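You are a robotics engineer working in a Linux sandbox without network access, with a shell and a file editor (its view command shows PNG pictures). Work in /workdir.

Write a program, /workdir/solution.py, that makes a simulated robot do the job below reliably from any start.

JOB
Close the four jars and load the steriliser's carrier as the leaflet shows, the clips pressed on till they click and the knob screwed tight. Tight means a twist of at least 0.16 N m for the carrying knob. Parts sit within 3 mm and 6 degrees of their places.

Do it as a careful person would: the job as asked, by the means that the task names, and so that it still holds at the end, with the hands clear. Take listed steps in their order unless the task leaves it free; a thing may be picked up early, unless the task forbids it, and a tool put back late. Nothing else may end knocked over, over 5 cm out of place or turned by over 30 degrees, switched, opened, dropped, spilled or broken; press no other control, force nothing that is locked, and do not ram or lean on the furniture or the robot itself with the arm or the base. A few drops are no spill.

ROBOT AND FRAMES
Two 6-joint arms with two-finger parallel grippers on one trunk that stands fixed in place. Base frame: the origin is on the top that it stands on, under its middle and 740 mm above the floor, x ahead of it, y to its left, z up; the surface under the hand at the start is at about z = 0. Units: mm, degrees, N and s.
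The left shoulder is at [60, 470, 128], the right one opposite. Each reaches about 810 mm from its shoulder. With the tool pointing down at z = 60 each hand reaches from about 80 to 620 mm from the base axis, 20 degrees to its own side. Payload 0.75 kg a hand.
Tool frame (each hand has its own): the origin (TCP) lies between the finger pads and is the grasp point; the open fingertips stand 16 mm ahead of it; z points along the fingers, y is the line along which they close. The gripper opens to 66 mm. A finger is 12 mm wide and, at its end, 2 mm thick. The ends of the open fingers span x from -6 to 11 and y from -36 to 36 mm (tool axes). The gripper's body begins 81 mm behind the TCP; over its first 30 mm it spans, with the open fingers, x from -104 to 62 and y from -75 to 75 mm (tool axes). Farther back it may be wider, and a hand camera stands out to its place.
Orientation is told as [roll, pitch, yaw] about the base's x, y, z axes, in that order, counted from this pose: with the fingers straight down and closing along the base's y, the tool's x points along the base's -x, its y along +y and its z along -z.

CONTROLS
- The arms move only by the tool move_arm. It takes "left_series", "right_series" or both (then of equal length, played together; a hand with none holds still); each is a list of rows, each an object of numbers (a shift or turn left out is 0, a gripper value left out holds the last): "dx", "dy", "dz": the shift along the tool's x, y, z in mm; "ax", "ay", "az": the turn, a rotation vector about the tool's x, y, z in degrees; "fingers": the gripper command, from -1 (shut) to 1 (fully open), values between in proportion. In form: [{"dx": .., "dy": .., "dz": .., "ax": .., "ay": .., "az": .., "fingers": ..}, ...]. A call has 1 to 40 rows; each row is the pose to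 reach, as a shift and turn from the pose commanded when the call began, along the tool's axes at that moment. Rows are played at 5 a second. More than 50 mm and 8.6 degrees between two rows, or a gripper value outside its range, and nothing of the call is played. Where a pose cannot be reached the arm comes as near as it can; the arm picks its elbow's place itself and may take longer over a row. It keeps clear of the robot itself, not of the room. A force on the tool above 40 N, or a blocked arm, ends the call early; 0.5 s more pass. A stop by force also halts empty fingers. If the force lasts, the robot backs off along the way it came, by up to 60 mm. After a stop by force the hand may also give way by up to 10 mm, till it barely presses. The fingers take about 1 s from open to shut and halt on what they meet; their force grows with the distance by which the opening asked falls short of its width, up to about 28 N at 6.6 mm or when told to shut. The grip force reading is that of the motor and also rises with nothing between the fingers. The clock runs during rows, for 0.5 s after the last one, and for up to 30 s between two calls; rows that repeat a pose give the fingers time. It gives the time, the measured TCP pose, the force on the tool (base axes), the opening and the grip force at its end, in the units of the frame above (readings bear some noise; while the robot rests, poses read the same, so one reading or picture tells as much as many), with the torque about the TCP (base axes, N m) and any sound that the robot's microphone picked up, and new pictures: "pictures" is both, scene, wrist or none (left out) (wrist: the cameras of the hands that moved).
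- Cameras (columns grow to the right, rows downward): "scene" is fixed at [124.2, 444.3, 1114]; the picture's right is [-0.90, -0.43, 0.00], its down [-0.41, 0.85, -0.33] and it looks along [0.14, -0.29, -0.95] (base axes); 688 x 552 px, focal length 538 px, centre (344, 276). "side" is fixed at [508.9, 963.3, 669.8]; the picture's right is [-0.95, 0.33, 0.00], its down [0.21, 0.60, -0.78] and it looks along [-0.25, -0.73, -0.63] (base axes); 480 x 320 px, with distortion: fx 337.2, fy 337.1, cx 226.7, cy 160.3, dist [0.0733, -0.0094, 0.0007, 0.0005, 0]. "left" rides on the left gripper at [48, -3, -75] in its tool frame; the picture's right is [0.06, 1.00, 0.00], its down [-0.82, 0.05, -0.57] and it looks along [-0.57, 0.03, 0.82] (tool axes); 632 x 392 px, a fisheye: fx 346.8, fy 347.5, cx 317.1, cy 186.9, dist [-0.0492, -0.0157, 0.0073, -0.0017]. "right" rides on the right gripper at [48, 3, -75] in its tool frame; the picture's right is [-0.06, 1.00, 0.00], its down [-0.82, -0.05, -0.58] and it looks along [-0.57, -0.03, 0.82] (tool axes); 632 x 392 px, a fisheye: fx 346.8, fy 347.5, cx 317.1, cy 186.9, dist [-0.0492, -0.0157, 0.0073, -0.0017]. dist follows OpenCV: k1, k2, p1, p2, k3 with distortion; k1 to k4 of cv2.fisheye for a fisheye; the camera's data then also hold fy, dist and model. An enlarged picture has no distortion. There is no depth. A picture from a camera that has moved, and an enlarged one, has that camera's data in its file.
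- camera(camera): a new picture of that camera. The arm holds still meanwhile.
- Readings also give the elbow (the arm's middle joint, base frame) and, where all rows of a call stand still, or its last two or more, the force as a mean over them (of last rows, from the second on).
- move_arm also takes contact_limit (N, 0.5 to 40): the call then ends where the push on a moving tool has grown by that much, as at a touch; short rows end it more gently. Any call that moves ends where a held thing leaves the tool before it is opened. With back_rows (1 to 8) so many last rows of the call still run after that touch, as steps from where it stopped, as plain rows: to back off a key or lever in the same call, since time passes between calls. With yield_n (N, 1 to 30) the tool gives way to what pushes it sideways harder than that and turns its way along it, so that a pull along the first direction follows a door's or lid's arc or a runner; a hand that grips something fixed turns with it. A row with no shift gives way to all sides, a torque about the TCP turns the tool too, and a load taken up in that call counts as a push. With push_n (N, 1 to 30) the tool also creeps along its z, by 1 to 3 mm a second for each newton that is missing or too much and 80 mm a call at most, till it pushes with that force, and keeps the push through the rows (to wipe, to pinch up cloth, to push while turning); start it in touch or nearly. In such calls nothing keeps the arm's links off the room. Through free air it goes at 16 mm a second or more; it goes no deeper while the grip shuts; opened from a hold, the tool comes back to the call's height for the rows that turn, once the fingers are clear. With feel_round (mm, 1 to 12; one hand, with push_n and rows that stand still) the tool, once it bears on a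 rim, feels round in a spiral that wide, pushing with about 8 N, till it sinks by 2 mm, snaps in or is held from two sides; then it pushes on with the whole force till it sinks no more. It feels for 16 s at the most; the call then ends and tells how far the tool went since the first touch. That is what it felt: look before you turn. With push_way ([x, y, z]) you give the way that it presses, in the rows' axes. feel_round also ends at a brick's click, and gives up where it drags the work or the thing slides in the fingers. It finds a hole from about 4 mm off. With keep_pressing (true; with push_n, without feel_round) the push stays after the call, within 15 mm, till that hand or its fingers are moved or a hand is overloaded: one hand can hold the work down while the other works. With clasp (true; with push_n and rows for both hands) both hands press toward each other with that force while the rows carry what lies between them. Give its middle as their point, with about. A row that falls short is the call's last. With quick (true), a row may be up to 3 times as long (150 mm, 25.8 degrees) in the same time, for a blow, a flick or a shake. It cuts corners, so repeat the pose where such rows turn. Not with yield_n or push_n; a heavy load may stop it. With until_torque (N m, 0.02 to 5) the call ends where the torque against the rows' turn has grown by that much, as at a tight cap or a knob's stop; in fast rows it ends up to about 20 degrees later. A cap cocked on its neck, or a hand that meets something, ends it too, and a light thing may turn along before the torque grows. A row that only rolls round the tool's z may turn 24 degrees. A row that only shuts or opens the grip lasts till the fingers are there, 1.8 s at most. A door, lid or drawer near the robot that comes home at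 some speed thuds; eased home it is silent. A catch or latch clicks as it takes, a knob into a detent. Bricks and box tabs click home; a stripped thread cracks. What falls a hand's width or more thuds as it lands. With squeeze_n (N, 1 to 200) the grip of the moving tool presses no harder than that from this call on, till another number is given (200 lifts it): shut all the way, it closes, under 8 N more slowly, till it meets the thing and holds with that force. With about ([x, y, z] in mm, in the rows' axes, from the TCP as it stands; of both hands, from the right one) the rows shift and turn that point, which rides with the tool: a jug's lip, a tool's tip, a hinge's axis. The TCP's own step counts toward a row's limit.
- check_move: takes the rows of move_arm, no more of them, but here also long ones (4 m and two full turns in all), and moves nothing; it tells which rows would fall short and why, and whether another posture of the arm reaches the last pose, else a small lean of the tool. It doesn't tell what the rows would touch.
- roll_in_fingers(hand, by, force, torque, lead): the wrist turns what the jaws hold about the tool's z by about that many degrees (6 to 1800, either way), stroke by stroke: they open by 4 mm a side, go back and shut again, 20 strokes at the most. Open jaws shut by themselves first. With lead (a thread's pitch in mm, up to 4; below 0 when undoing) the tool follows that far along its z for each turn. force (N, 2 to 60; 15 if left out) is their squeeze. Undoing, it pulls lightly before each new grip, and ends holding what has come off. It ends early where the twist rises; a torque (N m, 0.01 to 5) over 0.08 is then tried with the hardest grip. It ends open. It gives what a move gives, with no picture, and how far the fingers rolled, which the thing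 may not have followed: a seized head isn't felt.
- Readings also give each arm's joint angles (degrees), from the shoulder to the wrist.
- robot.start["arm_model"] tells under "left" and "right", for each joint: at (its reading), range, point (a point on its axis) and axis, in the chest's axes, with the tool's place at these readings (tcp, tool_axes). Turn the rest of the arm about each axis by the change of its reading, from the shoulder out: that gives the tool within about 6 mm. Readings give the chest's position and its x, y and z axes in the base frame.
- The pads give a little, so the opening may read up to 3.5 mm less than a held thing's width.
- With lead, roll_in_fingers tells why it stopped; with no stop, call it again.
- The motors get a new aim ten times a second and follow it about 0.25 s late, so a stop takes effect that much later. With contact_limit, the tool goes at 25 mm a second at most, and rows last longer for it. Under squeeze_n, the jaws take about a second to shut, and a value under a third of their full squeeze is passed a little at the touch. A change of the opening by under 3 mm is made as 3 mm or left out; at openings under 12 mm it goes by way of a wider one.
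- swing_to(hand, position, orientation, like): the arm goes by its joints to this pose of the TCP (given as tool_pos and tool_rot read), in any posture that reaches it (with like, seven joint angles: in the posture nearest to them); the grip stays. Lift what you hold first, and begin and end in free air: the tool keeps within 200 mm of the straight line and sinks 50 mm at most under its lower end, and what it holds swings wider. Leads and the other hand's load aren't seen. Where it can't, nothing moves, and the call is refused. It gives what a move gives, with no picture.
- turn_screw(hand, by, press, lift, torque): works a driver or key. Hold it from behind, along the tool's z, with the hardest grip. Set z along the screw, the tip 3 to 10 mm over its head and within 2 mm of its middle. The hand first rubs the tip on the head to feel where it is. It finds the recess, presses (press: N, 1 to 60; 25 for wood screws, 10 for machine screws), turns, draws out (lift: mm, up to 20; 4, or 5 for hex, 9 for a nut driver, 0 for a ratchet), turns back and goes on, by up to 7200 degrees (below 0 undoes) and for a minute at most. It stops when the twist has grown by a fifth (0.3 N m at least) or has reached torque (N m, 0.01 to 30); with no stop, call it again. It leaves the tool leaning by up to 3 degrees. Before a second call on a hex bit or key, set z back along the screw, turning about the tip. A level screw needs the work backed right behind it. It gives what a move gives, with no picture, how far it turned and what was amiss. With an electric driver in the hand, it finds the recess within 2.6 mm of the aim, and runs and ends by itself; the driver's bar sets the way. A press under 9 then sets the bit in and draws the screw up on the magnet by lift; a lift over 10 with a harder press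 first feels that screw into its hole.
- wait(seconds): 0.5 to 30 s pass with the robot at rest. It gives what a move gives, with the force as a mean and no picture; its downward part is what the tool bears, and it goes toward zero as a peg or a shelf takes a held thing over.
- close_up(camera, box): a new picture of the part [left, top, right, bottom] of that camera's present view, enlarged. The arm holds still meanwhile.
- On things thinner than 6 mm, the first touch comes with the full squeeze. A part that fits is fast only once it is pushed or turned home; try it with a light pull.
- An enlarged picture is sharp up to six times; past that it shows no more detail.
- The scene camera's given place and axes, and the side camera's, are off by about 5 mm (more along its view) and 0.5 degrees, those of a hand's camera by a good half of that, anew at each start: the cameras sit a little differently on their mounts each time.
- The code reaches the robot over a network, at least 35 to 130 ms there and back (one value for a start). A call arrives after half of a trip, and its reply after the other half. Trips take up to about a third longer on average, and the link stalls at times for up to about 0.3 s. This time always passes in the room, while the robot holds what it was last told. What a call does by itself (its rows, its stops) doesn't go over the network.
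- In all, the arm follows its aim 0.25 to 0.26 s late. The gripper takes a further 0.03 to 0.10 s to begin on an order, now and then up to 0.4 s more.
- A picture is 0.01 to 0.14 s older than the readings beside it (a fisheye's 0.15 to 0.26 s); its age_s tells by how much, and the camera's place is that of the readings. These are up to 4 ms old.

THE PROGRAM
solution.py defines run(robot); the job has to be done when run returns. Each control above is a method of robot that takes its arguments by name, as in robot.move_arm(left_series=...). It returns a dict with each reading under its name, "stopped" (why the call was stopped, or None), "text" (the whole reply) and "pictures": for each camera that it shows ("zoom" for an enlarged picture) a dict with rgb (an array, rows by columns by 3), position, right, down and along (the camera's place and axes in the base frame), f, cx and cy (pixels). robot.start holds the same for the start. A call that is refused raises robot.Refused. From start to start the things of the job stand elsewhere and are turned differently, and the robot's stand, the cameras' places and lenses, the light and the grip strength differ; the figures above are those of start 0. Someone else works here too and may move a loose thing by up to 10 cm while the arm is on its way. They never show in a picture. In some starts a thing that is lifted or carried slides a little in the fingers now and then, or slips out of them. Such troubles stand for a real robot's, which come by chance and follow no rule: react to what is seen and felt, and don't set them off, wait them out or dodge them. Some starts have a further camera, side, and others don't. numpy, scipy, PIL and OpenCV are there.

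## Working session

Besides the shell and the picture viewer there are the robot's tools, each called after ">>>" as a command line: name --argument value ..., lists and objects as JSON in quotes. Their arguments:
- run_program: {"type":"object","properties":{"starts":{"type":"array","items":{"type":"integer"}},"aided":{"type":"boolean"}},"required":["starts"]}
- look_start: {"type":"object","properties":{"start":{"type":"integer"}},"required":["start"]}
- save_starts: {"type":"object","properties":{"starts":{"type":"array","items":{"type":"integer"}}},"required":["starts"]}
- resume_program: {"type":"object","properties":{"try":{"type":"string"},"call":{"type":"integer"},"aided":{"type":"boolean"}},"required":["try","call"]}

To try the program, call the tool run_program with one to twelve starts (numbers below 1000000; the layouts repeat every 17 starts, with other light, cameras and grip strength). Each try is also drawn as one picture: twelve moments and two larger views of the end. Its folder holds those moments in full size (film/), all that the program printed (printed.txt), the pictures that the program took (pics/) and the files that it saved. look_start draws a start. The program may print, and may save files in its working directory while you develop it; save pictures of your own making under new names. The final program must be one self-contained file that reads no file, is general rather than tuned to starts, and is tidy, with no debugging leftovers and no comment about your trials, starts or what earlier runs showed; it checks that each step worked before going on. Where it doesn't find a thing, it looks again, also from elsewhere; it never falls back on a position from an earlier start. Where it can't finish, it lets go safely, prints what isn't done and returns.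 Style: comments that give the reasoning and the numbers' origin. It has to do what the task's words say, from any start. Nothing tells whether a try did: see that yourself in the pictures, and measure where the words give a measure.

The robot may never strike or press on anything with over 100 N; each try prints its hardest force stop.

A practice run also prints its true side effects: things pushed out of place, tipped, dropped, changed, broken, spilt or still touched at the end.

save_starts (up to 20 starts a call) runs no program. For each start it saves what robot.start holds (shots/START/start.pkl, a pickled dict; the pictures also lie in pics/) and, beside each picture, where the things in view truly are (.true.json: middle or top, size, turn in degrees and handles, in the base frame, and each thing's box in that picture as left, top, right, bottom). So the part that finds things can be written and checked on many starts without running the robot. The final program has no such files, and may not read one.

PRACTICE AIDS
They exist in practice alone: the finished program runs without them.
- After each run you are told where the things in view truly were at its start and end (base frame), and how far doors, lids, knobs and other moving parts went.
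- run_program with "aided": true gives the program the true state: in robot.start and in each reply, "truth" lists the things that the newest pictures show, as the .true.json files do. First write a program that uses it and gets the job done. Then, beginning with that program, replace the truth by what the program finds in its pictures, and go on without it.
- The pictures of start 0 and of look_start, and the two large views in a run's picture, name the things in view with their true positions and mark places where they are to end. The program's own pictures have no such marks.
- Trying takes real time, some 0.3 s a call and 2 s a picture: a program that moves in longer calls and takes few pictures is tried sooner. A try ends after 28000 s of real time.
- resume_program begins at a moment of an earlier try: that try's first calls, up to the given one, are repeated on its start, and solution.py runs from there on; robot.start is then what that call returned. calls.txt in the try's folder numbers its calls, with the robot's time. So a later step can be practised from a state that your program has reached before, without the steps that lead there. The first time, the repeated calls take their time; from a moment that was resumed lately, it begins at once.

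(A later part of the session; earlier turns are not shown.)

```bash
cd /workdir; ls; ls src dev runs; wc -l src/*.py
```

```text
dev
mont.py
pics
runs
shots
solution.py
src
start0
dev:
dims.py
e1.py
e2.py
e3.py
e4.py
e5.py
e6.py
lib.py
rec.py
shp.py
t1.py
t10.py
t2.py
t3.py
t4.py
t5.py
t6.py
t7.py
t8.py
t9.py
v1.py
v2.py
v3.py
v4.py
v5.py
v6.py
v7.py
v8.py
v9.py
xbase.py
xedge.py

runs:
002_start4
003_start22
003_start5
004_start4
005_start4
006_start3
006_start7
007_start0
013_start18
013_start19
013_start20
013_start22
013_start23
013_start24
013_start25
013_start29
013_start32
013_start33
014_start17
014_start18
014_start21
014_start22
014_start26
014_start27
014_start30
014_start31

src:
a_geometry.py
b_camera.py
c_arm.py
d_room.py
e_edges.py
f_shapes.py
g_find.py
h_bench.py
  104 src/a_geometry.py
  103 src/b_camera.py
  274 src/c_arm.py
  118 src/d_room.py
  219 src/e_edges.py
   88 src/f_shapes.py
  167 src/g_find.py
  250 src/h_bench.py
 1323 total
```

```bash
cd /workdir; for s in 17 18 21 22 26 27 30 31; do echo "== $s"; ls runs/014_start$s; tail -n 12 runs/014_start$s/printed.txt | cut -c1-220; done; dmesg 2>/dev/null | tail
```

```text
== 17
calls.txt
film
film.png
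out.txt
pics
printed.txt
rec.pkl
solution.py
== 18
calls.txt
film
film.png
out.txt
pics
printed.txt
solution.py
== 21
calls.txt
film
film.png
out.txt
pics
printed.txt
solution.py
== 22
calls.txt
film
film.png
out.txt
pics
printed.txt
rec.pkl
solution.py
== 26
calls.txt
film
film.png
out.txt
pics
printed.txt
rec.pkl
solution.py
== 27
calls.txt
film
film.png
out.txt
pics
printed.txt
solution.py
== 30
calls.txt
film
film.png
out.txt
pics
printed.txt
rec.pkl
solution.py
== 31
calls.txt
film
film.png
out.txt
pics
printed.txt
rec.pkl
solution.py
ND, blocks))
    ~~~~~~^^^^^^^^^^^^^^^^^^^^^^^^^^^^^^^^^^^^^^^^
  File "solution.py", line 451, in go
    raise Trouble(f"the {self.side} arm was stopped: {stopped}")
<run_path>.Trouble: the right arm was stopped: stopped in row 10 (right hand): the force on the tool passed its limit at 40 N (the readings are from after the stop) (hand on the other arm); the commanded pose is now the 
```

```bash
cd /workdir; cat src/a_geometry.py src/b_camera.py src/c_arm.py
```

```text
"""Close four preserving jars and load the steriliser's carrier.

Units are mm, degrees and N. A pose is a 4 x 4 matrix; most helpers also take stacks of poses.
The world frame is the robot's base frame, with z = 0 on the table.
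"""
import copy
import itertools

import cv2
import numpy as np
from scipy import ndimage, optimize
from scipy.spatial.transform import Rotation


class Trouble(Exception):
    """A step did not go as planned; the caller looks again and retries."""


# ---------------------------------------------------------------------------------------------
# Geometry
# ---------------------------------------------------------------------------------------------

def turn(axis, angle):
    """The pose that turns about the axis 'x', 'y' or 'z'."""
    angle = np.radians(angle)
    i, j = {"x": (1, 2), "y": (2, 0), "z": (0, 1)}[axis]
    pose = np.tile(np.eye(4), np.shape(angle) + (1, 1))
    pose[..., i, i] = pose[..., j, j] = np.cos(angle)
    pose[..., j, i] = np.sin(angle)
    pose[..., i, j] = -np.sin(angle)
    return pose


def shift(x=0.0, y=0.0, z=0.0):
    offset = np.stack(np.broadcast_arrays(x, y, z), -1)
    pose = np.tile(np.eye(4), offset.shape[:-1] + (1, 1))
    pose[..., :3, 3] = offset
    return pose


def to_pose(six):
    """The pose of a shift and a rotation vector, six numbers in all."""
    six = np.asarray(six, float)
    pose = shift(six[..., 0], six[..., 1], six[..., 2])
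    turns = Rotation.from_rotvec(np.radians(six[..., 3:]).reshape(-1, 3)).as_matrix()
    pose[..., :3, :3] = turns.reshape(six.shape[:-1] + (3, 3))
    return pose


def to_six(pose):
    turns = Rotation.from_matrix(pose[..., :3, :3].reshape(-1, 3, 3)).as_rotvec(degrees=True)
    return np.concatenate([pose[..., :3, 3], turns.reshape(pose.shape[:-2] + (3,))], -1)


def inverse(pose):
    return np.linalg.inv(pose)


def apply(pose, points):
    """Points (n x 3) carried by a pose, or by each pose of a stack."""
    return np.asarray(points, float) @ np.swapaxes(pose[..., :3, :3], -1, -2) + pose[..., None, :3, 3]


def nudge(pose, six):
    """The pose shifted along, and turned in place about, the axes of its parent frame."""
    step = to_pose(six)
    moved = step @ pose
    moved[..., :3, 3] = pose[..., :3, 3] + step[..., :3, 3]
    return moved


def gap(pose, start):
    """The six numbers with which nudge() takes start to pose."""
    step = pose @ inverse(start)
    step[..., :3, 3] = pose[..., :3, 3] - start[..., :3, 3]
    return to_six(step)


def length(vectors):
    return np.linalg.norm(vectors, axis=-1)


def unit(vectors):
    return vectors / (length(vectors)[..., None] + 1e-12)


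def wrap(angle, period=360.0):
    return (angle + period / 2) % period - period / 2


def bearing(vector):
    return np.degrees(np.arctan2(vector[..., 1], vector[..., 0]))


def lean(pose):
    """The angle between a pose's z axis and the vertical."""
    return np.degrees(np.arccos(np.clip(pose[..., 2, 2], -1, 1)))


def grid(*axes):
    """All combinations of the given values, one in each row."""
    return np.stack(np.meshgrid(*axes, indexing="ij"), -1).reshape(-1, len(axes)).astype(float)


# ---------------------------------------------------------------------------------------------
# Cameras
# ---------------------------------------------------------------------------------------------

class View:
    """One picture with its lens and its pose (x right, y down, z along the view)."""

    def __init__(self, picture):
        self.rgb = np.ascontiguousarray(picture["rgb"])
        self.pose = shift(*picture["position"])
        axes = np.transpose([picture["right"], picture["down"], picture["along"]])
        self.pose[:3, :3] = Rotation.from_matrix(axes).as_matrix()
        self.focal = np.array([picture["f"], picture.get("fy", picture["f"])], float)
        self.centre = np.array([picture["cx"], picture["cy"]], float)
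        self.fisheye = picture["dist"] if picture.get("model") == "fisheye" else None
        self.hidden = np.zeros(self.rgb.shape[:2], bool)    # pixels that show the robot itself
        self.layers = {}

    def layer(self, name, make):
        """An image worked out from the picture, made only once."""
        if name not in self.layers:
            self.layers[name] = make()
        return self.layers[name]

    @property
    def colours(self):
        return self.layer("colours", lambda: self.rgb.astype(np.float32))

    @property
    def eye(self):
        return self.pose[:3, 3]

    @property
    def size(self):
        return np.array(self.rgb.shape[1::-1])

    def at(self, pose):
        """The same picture, taken to have been shot from another pose."""
        other = copy.copy(self)
        other.pose, other.layers = pose, dict(self.layers)
        return other

    def scale(self, pose):
        """Pixels per mm at this place."""
        return self.focal[0] / length(pose[:3, 3] - self.eye)

    def bend(self, angle):
        """The fisheye's radius, in focal lengths, for a ray at this angle (radians)."""
        return angle * np.polyval([*self.fisheye[::-1], 1.0], angle * angle)

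    def pixels(self, points):
        local = (np.asarray(points, float) - self.eye) @ self.pose[:3, :3]
        if self.fisheye is None:
            flat = local[..., :2] / np.maximum(local[..., 2:], 1e-3)
        else:
            # The lens polynomial holds only a little beyond the picture's corners (1.15 rad).
            angle = np.arctan2(length(local[..., :2]), local[..., 2])
            radius = np.where(angle < 1.3, self.bend(angle), angle)
            flat = unit(local[..., :2]) * radius[..., None]
        return flat * self.focal + self.centre

    def rays(self, pixels):
        flat = (np.asarray(pixels, float) - self.centre) / self.focal
        if self.fisheye is not None:
            radius = angle = length(flat)[..., None] + 1e-9
            for _ in range(8):
                angle = angle * radius / self.bend(angle)
            flat = unit(flat) * np.tan(angle)
        return unit(np.concatenate([flat, np.ones_like(flat[..., :1])], -1)) @ self.pose[:3, :3].T

    def on_level(self, pixels, height):
        """Where the rays of these pixels meet the level plane at this height."""
        rays = self.rays(pixels)
        return self.eye + rays * (height - self.eye[2]) / np.minimum(rays[..., 2:], -1e-3)

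    def shows(self, pixels, border=3):
        """Which pixels lie in the picture and not on the robot."""
        inside = np.all((pixels >= border) & (pixels < self.size - 1 - border), -1)
        return inside & ~self.sample(self.hidden, pixels)

    def sample(self, image, pixels):
        cells = np.clip(np.rint(pixels), 0, self.size - 1).astype(int)
        return image[cells[..., 1], cells[..., 0]]

    def hide(self, points, margin):
        """Mark the convex hull of these points, widened by margin pixels, as robot."""
        hull = cv2.convexHull(np.clip(self.pixels(points), -2e4, 2e4).astype(np.int32))
        mask = self.hidden.astype(np.uint8)
        cv2.fillConvexPoly(mask, hull, 1)
        cv2.polylines(mask, [hull], True, 1, max(1, int(2 * margin)))
        self.hidden = mask > 0

    def box_round(self, points, margin, aspect):
        """A close-up box of this width-to-height ratio that holds the points, as far as it can."""
        pixels = np.clip(self.pixels(points), 0, self.size)
        low, high = pixels.min(0) - margin, pixels.max(0) + margin
        # Enlarging more than six times shows no more detail.
        width = max(high[0] - low[0], (high[1] - low[1]) * aspect, self.size[0] / 6)
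        span = np.minimum([width, width / aspect], self.size)
        low = np.clip((low + high - span) / 2, 0, self.size - span)
        return [int(v) for v in (*low, *(low + span))]


# ---------------------------------------------------------------------------------------------
# Arms
# ---------------------------------------------------------------------------------------------

# Link lengths and joint ranges as robot.start["arm_model"] gives them. Joints are counted here so
# that both arms share one chain; MIRROR turns them into the left arm's readings.
SHOULDERS = {"left": shift(60, 470, 128), "right": shift(60, -470, 128)}
MIRROR = {"left": np.array([-1, 1, 1, -1, 1, -1]), "right": np.ones(6)}
ELBOW_OFFSET, UPPER_ARM, FOREARM, HAND_LENGTH = 59.55, 300.0, 300.0, 200.0
FINGERS_DOWN = turn("y", 180)       # the tool pose that reads as roll = pitch = yaw = 0
FULL_OPENING = 66.0

# The joints are kept some degrees inside their ranges, which leaves room for the lead of the aim.
# The elbow is also kept from stretching out and the wrist from straightening, where a small move
# of the tool takes a large one of the joints.
JOINT_LOW = np.array([-165, -95, 26, -160, 14, -166])
JOINT_HIGH = np.array([165, 64, 168, 160, 120, 166])

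# Rough link masses (kg). They only give the shape of the gravity load; its effect is learnt.
UPPER_ARM_MASS, FOREARM_MASS, HAND_MASS = 0.8, 0.95, 1.1


def chain(joints):
    """The poses of the upper arm, forearm and tool, seen from the shoulder."""
    q = np.moveaxis(np.asarray(joints, float), -1, 0)
    upper = turn("z", q[0]) @ turn("y", q[1])
    fore = upper @ shift(ELBOW_OFFSET, 0, UPPER_ARM) @ turn("y", q[2] - 90)
    wrist = fore @ shift(FOREARM) @ turn("x", q[3]) @ turn("y", q[4]) @ turn("x", q[5])
    return upper, fore, wrist @ shift(HAND_LENGTH) @ turn("y", 90)


def solve_chain(tool):
    """The joints, elbow up and wrist bent down, for tool poses seen from the shoulder.

    Out of reach the elbow comes out straight, which JOINT_LOW rules out.
    """
    wrist = tool[..., :3, 3] - HAND_LENGTH * tool[..., :3, 2]
    upper = np.hypot(ELBOW_OFFSET, UPPER_ARM)
    crank = np.arctan2(ELBOW_OFFSET, UPPER_ARM)
    bend = np.arccos(np.clip((length(wrist) ** 2 - upper ** 2 - FOREARM ** 2) / (2 * upper * FOREARM), -1, 1))
    rise = (np.arctan2(length(wrist[..., :2]), wrist[..., 2])
            - np.arctan2(FOREARM * np.sin(bend), upper + FOREARM * np.cos(bend)))
    waist, shoulder, elbow = bearing(wrist), np.degrees(rise - crank), np.degrees(bend + crank)
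    rest = turn("y", 90 - shoulder - elbow) @ turn("z", -waist) @ tool @ turn("y", -90)
    hand = np.degrees([np.arctan2(rest[..., 1, 0], -rest[..., 2, 0]),
                       np.arccos(np.clip(rest[..., 0, 0], -1, 1)),
                       np.arctan2(rest[..., 0, 1], rest[..., 0, 2])])
    return np.stack([waist, shoulder, elbow, *hand], -1)


def gravity_load(joints):
    """The torque (N m) that the arm's own weight puts on each joint."""
    upper, fore, tool = chain(joints)
    elbow, wrist = fore[..., :3, 3], tool[..., :3, 3] - HAND_LENGTH * tool[..., :3, 2]
    hand = wrist + 0.42 * HAND_LENGTH * tool[..., :3, 2]
    forearm = 0.4 * elbow + 0.6 * wrist
    on_wrist = HAND_MASS * (hand - wrist)
    on_elbow = HAND_MASS * (hand - elbow) + FOREARM_MASS * (forearm - elbow)
    on_shoulder = HAND_MASS * hand + FOREARM_MASS * forearm + UPPER_ARM_MASS * 0.7 * elbow
    pitch_axis = (fore @ turn("x", np.asarray(joints)[..., 3]))[..., :3, 1]
    levers = [(on_shoulder, upper[..., :3, 1]), (on_elbow, upper[..., :3, 1]),
              (on_wrist, fore[..., :3, 0]), (on_wrist, pitch_axis)]
    loads = [np.sum(np.cross(lever, [0, 0, -9.81e-3]) * axis, -1) for lever, axis in levers]
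    return np.stack([0 * loads[0], *loads, 0 * loads[0]], -1)


def jacobian(joints):
    """The tool's shift and turn (rows) for one degree of each joint (columns)."""
    return gap(chain(joints + 0.01 * np.eye(6))[2], chain(joints)[2]).T / 0.01


def resample(path, pace, gentle=False):
    """A path of joints in even steps of the tool, with short ones at its ends if gentle."""
    tools = chain(path)[2]
    steps = gap(tools[1:], tools[:-1])
    # A row may be 50 mm or 8.6 degrees long, so a degree counts for 5.8 mm.
    way = np.cumsum([0, *np.maximum(length(steps[:, :3]), 5.8 * length(steps[:, 3:])) + 1e-6])
    ends = [0.2, 0.55] if gentle and way[-1] > 3 * pace else []
    marks = np.cumsum([0, *ends, *np.ones(int(way[-1] / pace - 2 * sum(ends)) + 1), *ends[::-1]])
    return np.transpose([np.interp(marks / marks[-1], way / way[-1], joint) for joint in path.T])


class Lead:
    """How far each joint's aim must lie beyond the place where the joint is to come to rest.

    A soft joint hangs under its load and stops short by its friction, which grows with the load
    and depends on the side that it comes from. A Kalman filter learns these three parts, and a
    fourth that holds only nearby, from every free move.
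    """

    # Repeated moves to one aim scatter by this much at the tool (mm and degrees).
    SCATTER = np.array([0.5, 0.5, 0.8, 0.15, 0.17, 0.13])

    def __init__(self):
        # First guesses, from stepping each joint to and fro.
        self.weights = grid([0], [0.15] * 6, [0], [0])
        self.weights[1:3] = [-0.1, 0.3, 0.04, 0], [-0.09, 0.15, 0.04, 0]
        self.weights[3:5, 0] = -0.45, -0.25
        self.doubt = np.diag(np.tile([0.08, 0.12, 0.04, 0.1], 6) ** 2)

    @staticmethod
    def terms(joints, sides):
        load = gravity_load(joints)
        return np.stack([load, sides, sides * np.abs(load), np.ones_like(load)], -1)

    def expect(self, joints, sides):
        return np.sum(self.terms(joints, sides) * self.weights, -1)

    def learn(self, joints, sides, lead, travel):
        drift = min(0.01 + 0.003 * travel, 0.08)
        self.doubt += np.diag(np.tile([0, drift / 5, 0, drift], 6) ** 2)
        moved = sides != 0
        terms = (np.eye(6)[:, :, None] * self.terms(joints, sides)).reshape(6, 24)[moved]
        scatter = (np.linalg.pinv(jacobian(joints)) * self.SCATTER)[moved]
        noise = scatter @ scatter.T + 0.03 ** 2 * np.eye(len(scatter))
        gain = self.doubt @ terms.T @ np.linalg.inv(terms @ self.doubt @ terms.T + noise)
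        self.weights += (gain @ (lead[moved] - terms @ self.weights.ravel())).reshape(6, 4)
        self.doubt -= gain @ terms @ self.doubt


class Arm:
    """One arm with its hand camera. Joints are always those that the motors read."""

    # The readings' error, found by calibration: an offset and a flex under load (degrees per N m)
    # for each joint, then shift and turn of the shoulder and of the camera on the hand.
    OFFSET, FLEX, BASE, MOUNT = slice(0, 6), slice(6, 12), slice(12, 18), slice(18, 24)
    # What this make of arm has in common, and how far one arm may differ from that.
    USUAL = np.array([0, -0.15, 0.4, 0, 0, 0, 0, 0, -0.09, -0.11, -0.04, 0, 0, 0, -7.5, 0, 0, 0, 0, 0, 0, 0, 0, 0])
    SPREAD = np.array([1, 0.6, 0.6, 3, 3, 3, 0.01, 0.03, 0.07, 0.07, 0.07, 0.01,
                       10, 10, 2, 0.3, 0.3, 0.3, 3, 3, 3, 0.35, 0.35, 0.35])

    def __init__(self, robot, side):
        self.robot, self.side = robot, side
        self.lens = View(robot.start["pictures"][side])
        self.mount = inverse(self.read_pose(robot.start)) @ self.lens.pose
        self.errors = self.USUAL.copy()
        self.lead = Lead()
        self.aim = None         # the commanded joints; None while they are not known
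        self.take(robot.start)

    # ----- where the arm is

    def read_pose(self, reply):
        pose = shift(*reply[self.side + "_tool_pos"])
        pose[:3, :3] = Rotation.from_euler("xyz", reply[self.side + "_tool_rot"], degrees=True).as_matrix()
        return pose @ FINGERS_DOWN

    def read_joints(self, pose):
        return solve_chain(inverse(SHOULDERS[self.side]) @ pose)

    def take(self, reply):
        self.reply = reply
        self.joints = self.read_joints(self.read_pose(reply))
        self.opening = reply[self.side + "_grip_width"]

    def links(self, joints, errors=None):
        """The true poses of the upper arm, forearm and tool for these joint readings."""
        errors = self.errors if errors is None else errors
        true = joints + errors[..., self.OFFSET] + errors[..., self.FLEX] * gravity_load(joints)
        base = SHOULDERS[self.side] @ to_pose(errors[..., self.BASE])
        return [base @ link for link in chain(true)]

    def tool(self, joints=None):
        return self.links(self.joints if joints is None else joints)[2]

    def camera(self, joints, errors=None):
        errors = self.errors if errors is None else errors
        return self.links(joints, errors)[2] @ nudge(self.mount, errors[..., self.MOUNT])

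    def solve(self, tool):
        """The joint readings at which the tool truly has this pose."""
        base = SHOULDERS[self.side] @ to_pose(self.errors[self.BASE])
        joints = solve_chain(inverse(base) @ tool) - self.errors[self.OFFSET]
        return joints - self.errors[self.FLEX] * gravity_load(joints)

    @staticmethod
    def allows(joints):
        return np.all((joints >= JOINT_LOW) & (joints <= JOINT_HIGH), -1)

    def picture(self, points=None, margin=25):
        """An enlarged picture of these points, or else the whole view, with the fingers masked."""
        if points is None:
            shot = self.robot.camera(camera=self.side)["pictures"][self.side]
        else:
            box = self.lens.at(self.camera(self.joints)).box_round(points, margin, 1.0)
            shot = self.robot.close_up(camera=self.side, box=box)["pictures"]["zoom"]
        view = View(shot).at(self.camera(self.joints))
        levels = [16, -20, -58]
        spans = np.transpose([*finger_outline(self.opening, levels), levels])
        corners = np.vstack([grid(span[:2], span[2:4], span[4:]) for span in spans])
        for side in (1, -1):
            view.hide(apply(self.tool(), corners * [1, side, 1]), 0.02 * view.focal[0])
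        return view

    # ----- moving

    def anchor(self):
        """Make the commanded pose known: rows are relative to it, and a stop changes it."""
        self.aim = self.joints + self.lead.expect(self.joints, np.zeros(6))
        pose = SHOULDERS[self.side] @ chain(self.aim)[2]
        angles = Rotation.from_matrix((pose @ FINGERS_DOWN)[:3, :3]).as_euler("xyz", degrees=True)
        like = np.insert(self.aim * MIRROR[self.side], 2, 0.0)
        self.take(self.robot.swing_to(hand=self.side, position=pose[:3, 3].tolist(),
                                      orientation=angles.tolist(), like=like.tolist()))

    def send(self, aims, fingers=None, **options):
        """Play one row for each aim. Tells why the robot stopped early, if it did."""
        tools = chain(np.vstack([self.aim, aims]))[2]
        rows = [dict(zip(("dx", "dy", "dz", "ax", "ay", "az"), row.tolist()))
                for row in to_six(inverse(tools[0]) @ tools[1:])]
        if fingers is not None:
            rows = [dict(row, fingers=fingers) for row in rows]
        self.take(self.robot.move_arm(**{self.side + "_series": rows}, **options))
        self.aim = None if self.reply["stopped"] else aims[-1]
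        return self.reply["stopped"]

    def follow(self, path, pace=40.0, learn=True, **options):
        """Run along a path of joints, at about pace mm a row, with each joint's lead added."""
        if self.aim is None:
            self.anchor()
        path = resample(np.vstack([self.joints, path]), pace, gentle=True)
        sides = np.zeros_like(path)
        for i in range(1, len(path)):
            # A joint that has next to no way left is not worth turning back.
            needed = np.abs(path[i - 1:] - path[i - 1]).max(0) > 0.05
            sides[i] = np.where(needed, np.sign(path[i] - path[i - 1]), sides[i - 1])
        aims = np.vstack([self.aim, (path + self.lead.expect(path, sides))[1:]])
        # Where a joint turns back its lead jumps, which can make a row too long.
        aims = np.vstack([resample(aims[i:i + 2], 47)[1:] for i in range(len(aims) - 1)] + [aims[-1]])
        # Calls are short enough for their turn to stay under half a circle.
        for part in np.array_split(aims, (len(aims) - 1) // 22 + 1):
            if self.send(part, **options):
                return self.reply["stopped"]
        if learn:
            # Only a joint that has come a fair way from one side shows its friction.
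            sides = sides[-1] * (np.abs(path[-4:] - path[-1]).max(0) > 0.25)
            self.lead.learn(self.joints, sides, self.aim - self.joints, np.abs(path[-1] - path[0]).sum())
        return None

    def go(self, path, pace=40.0):
        """Follow a path through free air."""
        stopped = self.follow(path, pace)
        if stopped:
            raise Trouble(f"the {self.side} arm was stopped: {stopped}")

    def line(self, tool):
        """The joints along the straight line from the tool's present pose to this one."""
        start = self.tool()
        return self.solve(nudge(start, np.linspace(0, 1, 9)[1:, None] * gap(tool, start)))

    def settle(self, tool, point=(0, 0, 0), within=1.0, tries=4):
        """Bring a point that rides with the tool to its place, coming from a little above.

        Tiny corrections are lost in the joints' friction, so each try backs every joint off by
        half a degree or more and comes in afresh, with the lead learnt from the try before.
        """
        goal = self.solve(tool)
        back = self.solve(nudge(tool, [0, 0, 7, 0, 0, 0])) - goal
        back[[0, 3]] = 0.4, -0.6    # waist and forearm roll, in the senses that cancel at the tool
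        back = np.copysign(np.maximum(np.abs(back), 0.4), back)
        for _ in range(tries):
            self.go([goal + back, goal], pace=6)
            miss = (apply(self.tool(), [point]) - apply(tool, [point]))[0]
            if length(miss * [1, 1, 0.6]) < within:
                break
        return miss

    def set_fingers(self, opening, squeeze=None):
        if self.aim is None:
            self.anchor()
        options = {} if squeeze is None else {"squeeze_n": squeeze}
        self.send(np.tile(self.aim, (3, 1)), float(np.clip(2 * opening / FULL_OPENING - 1, -1, 1)), **options)
```

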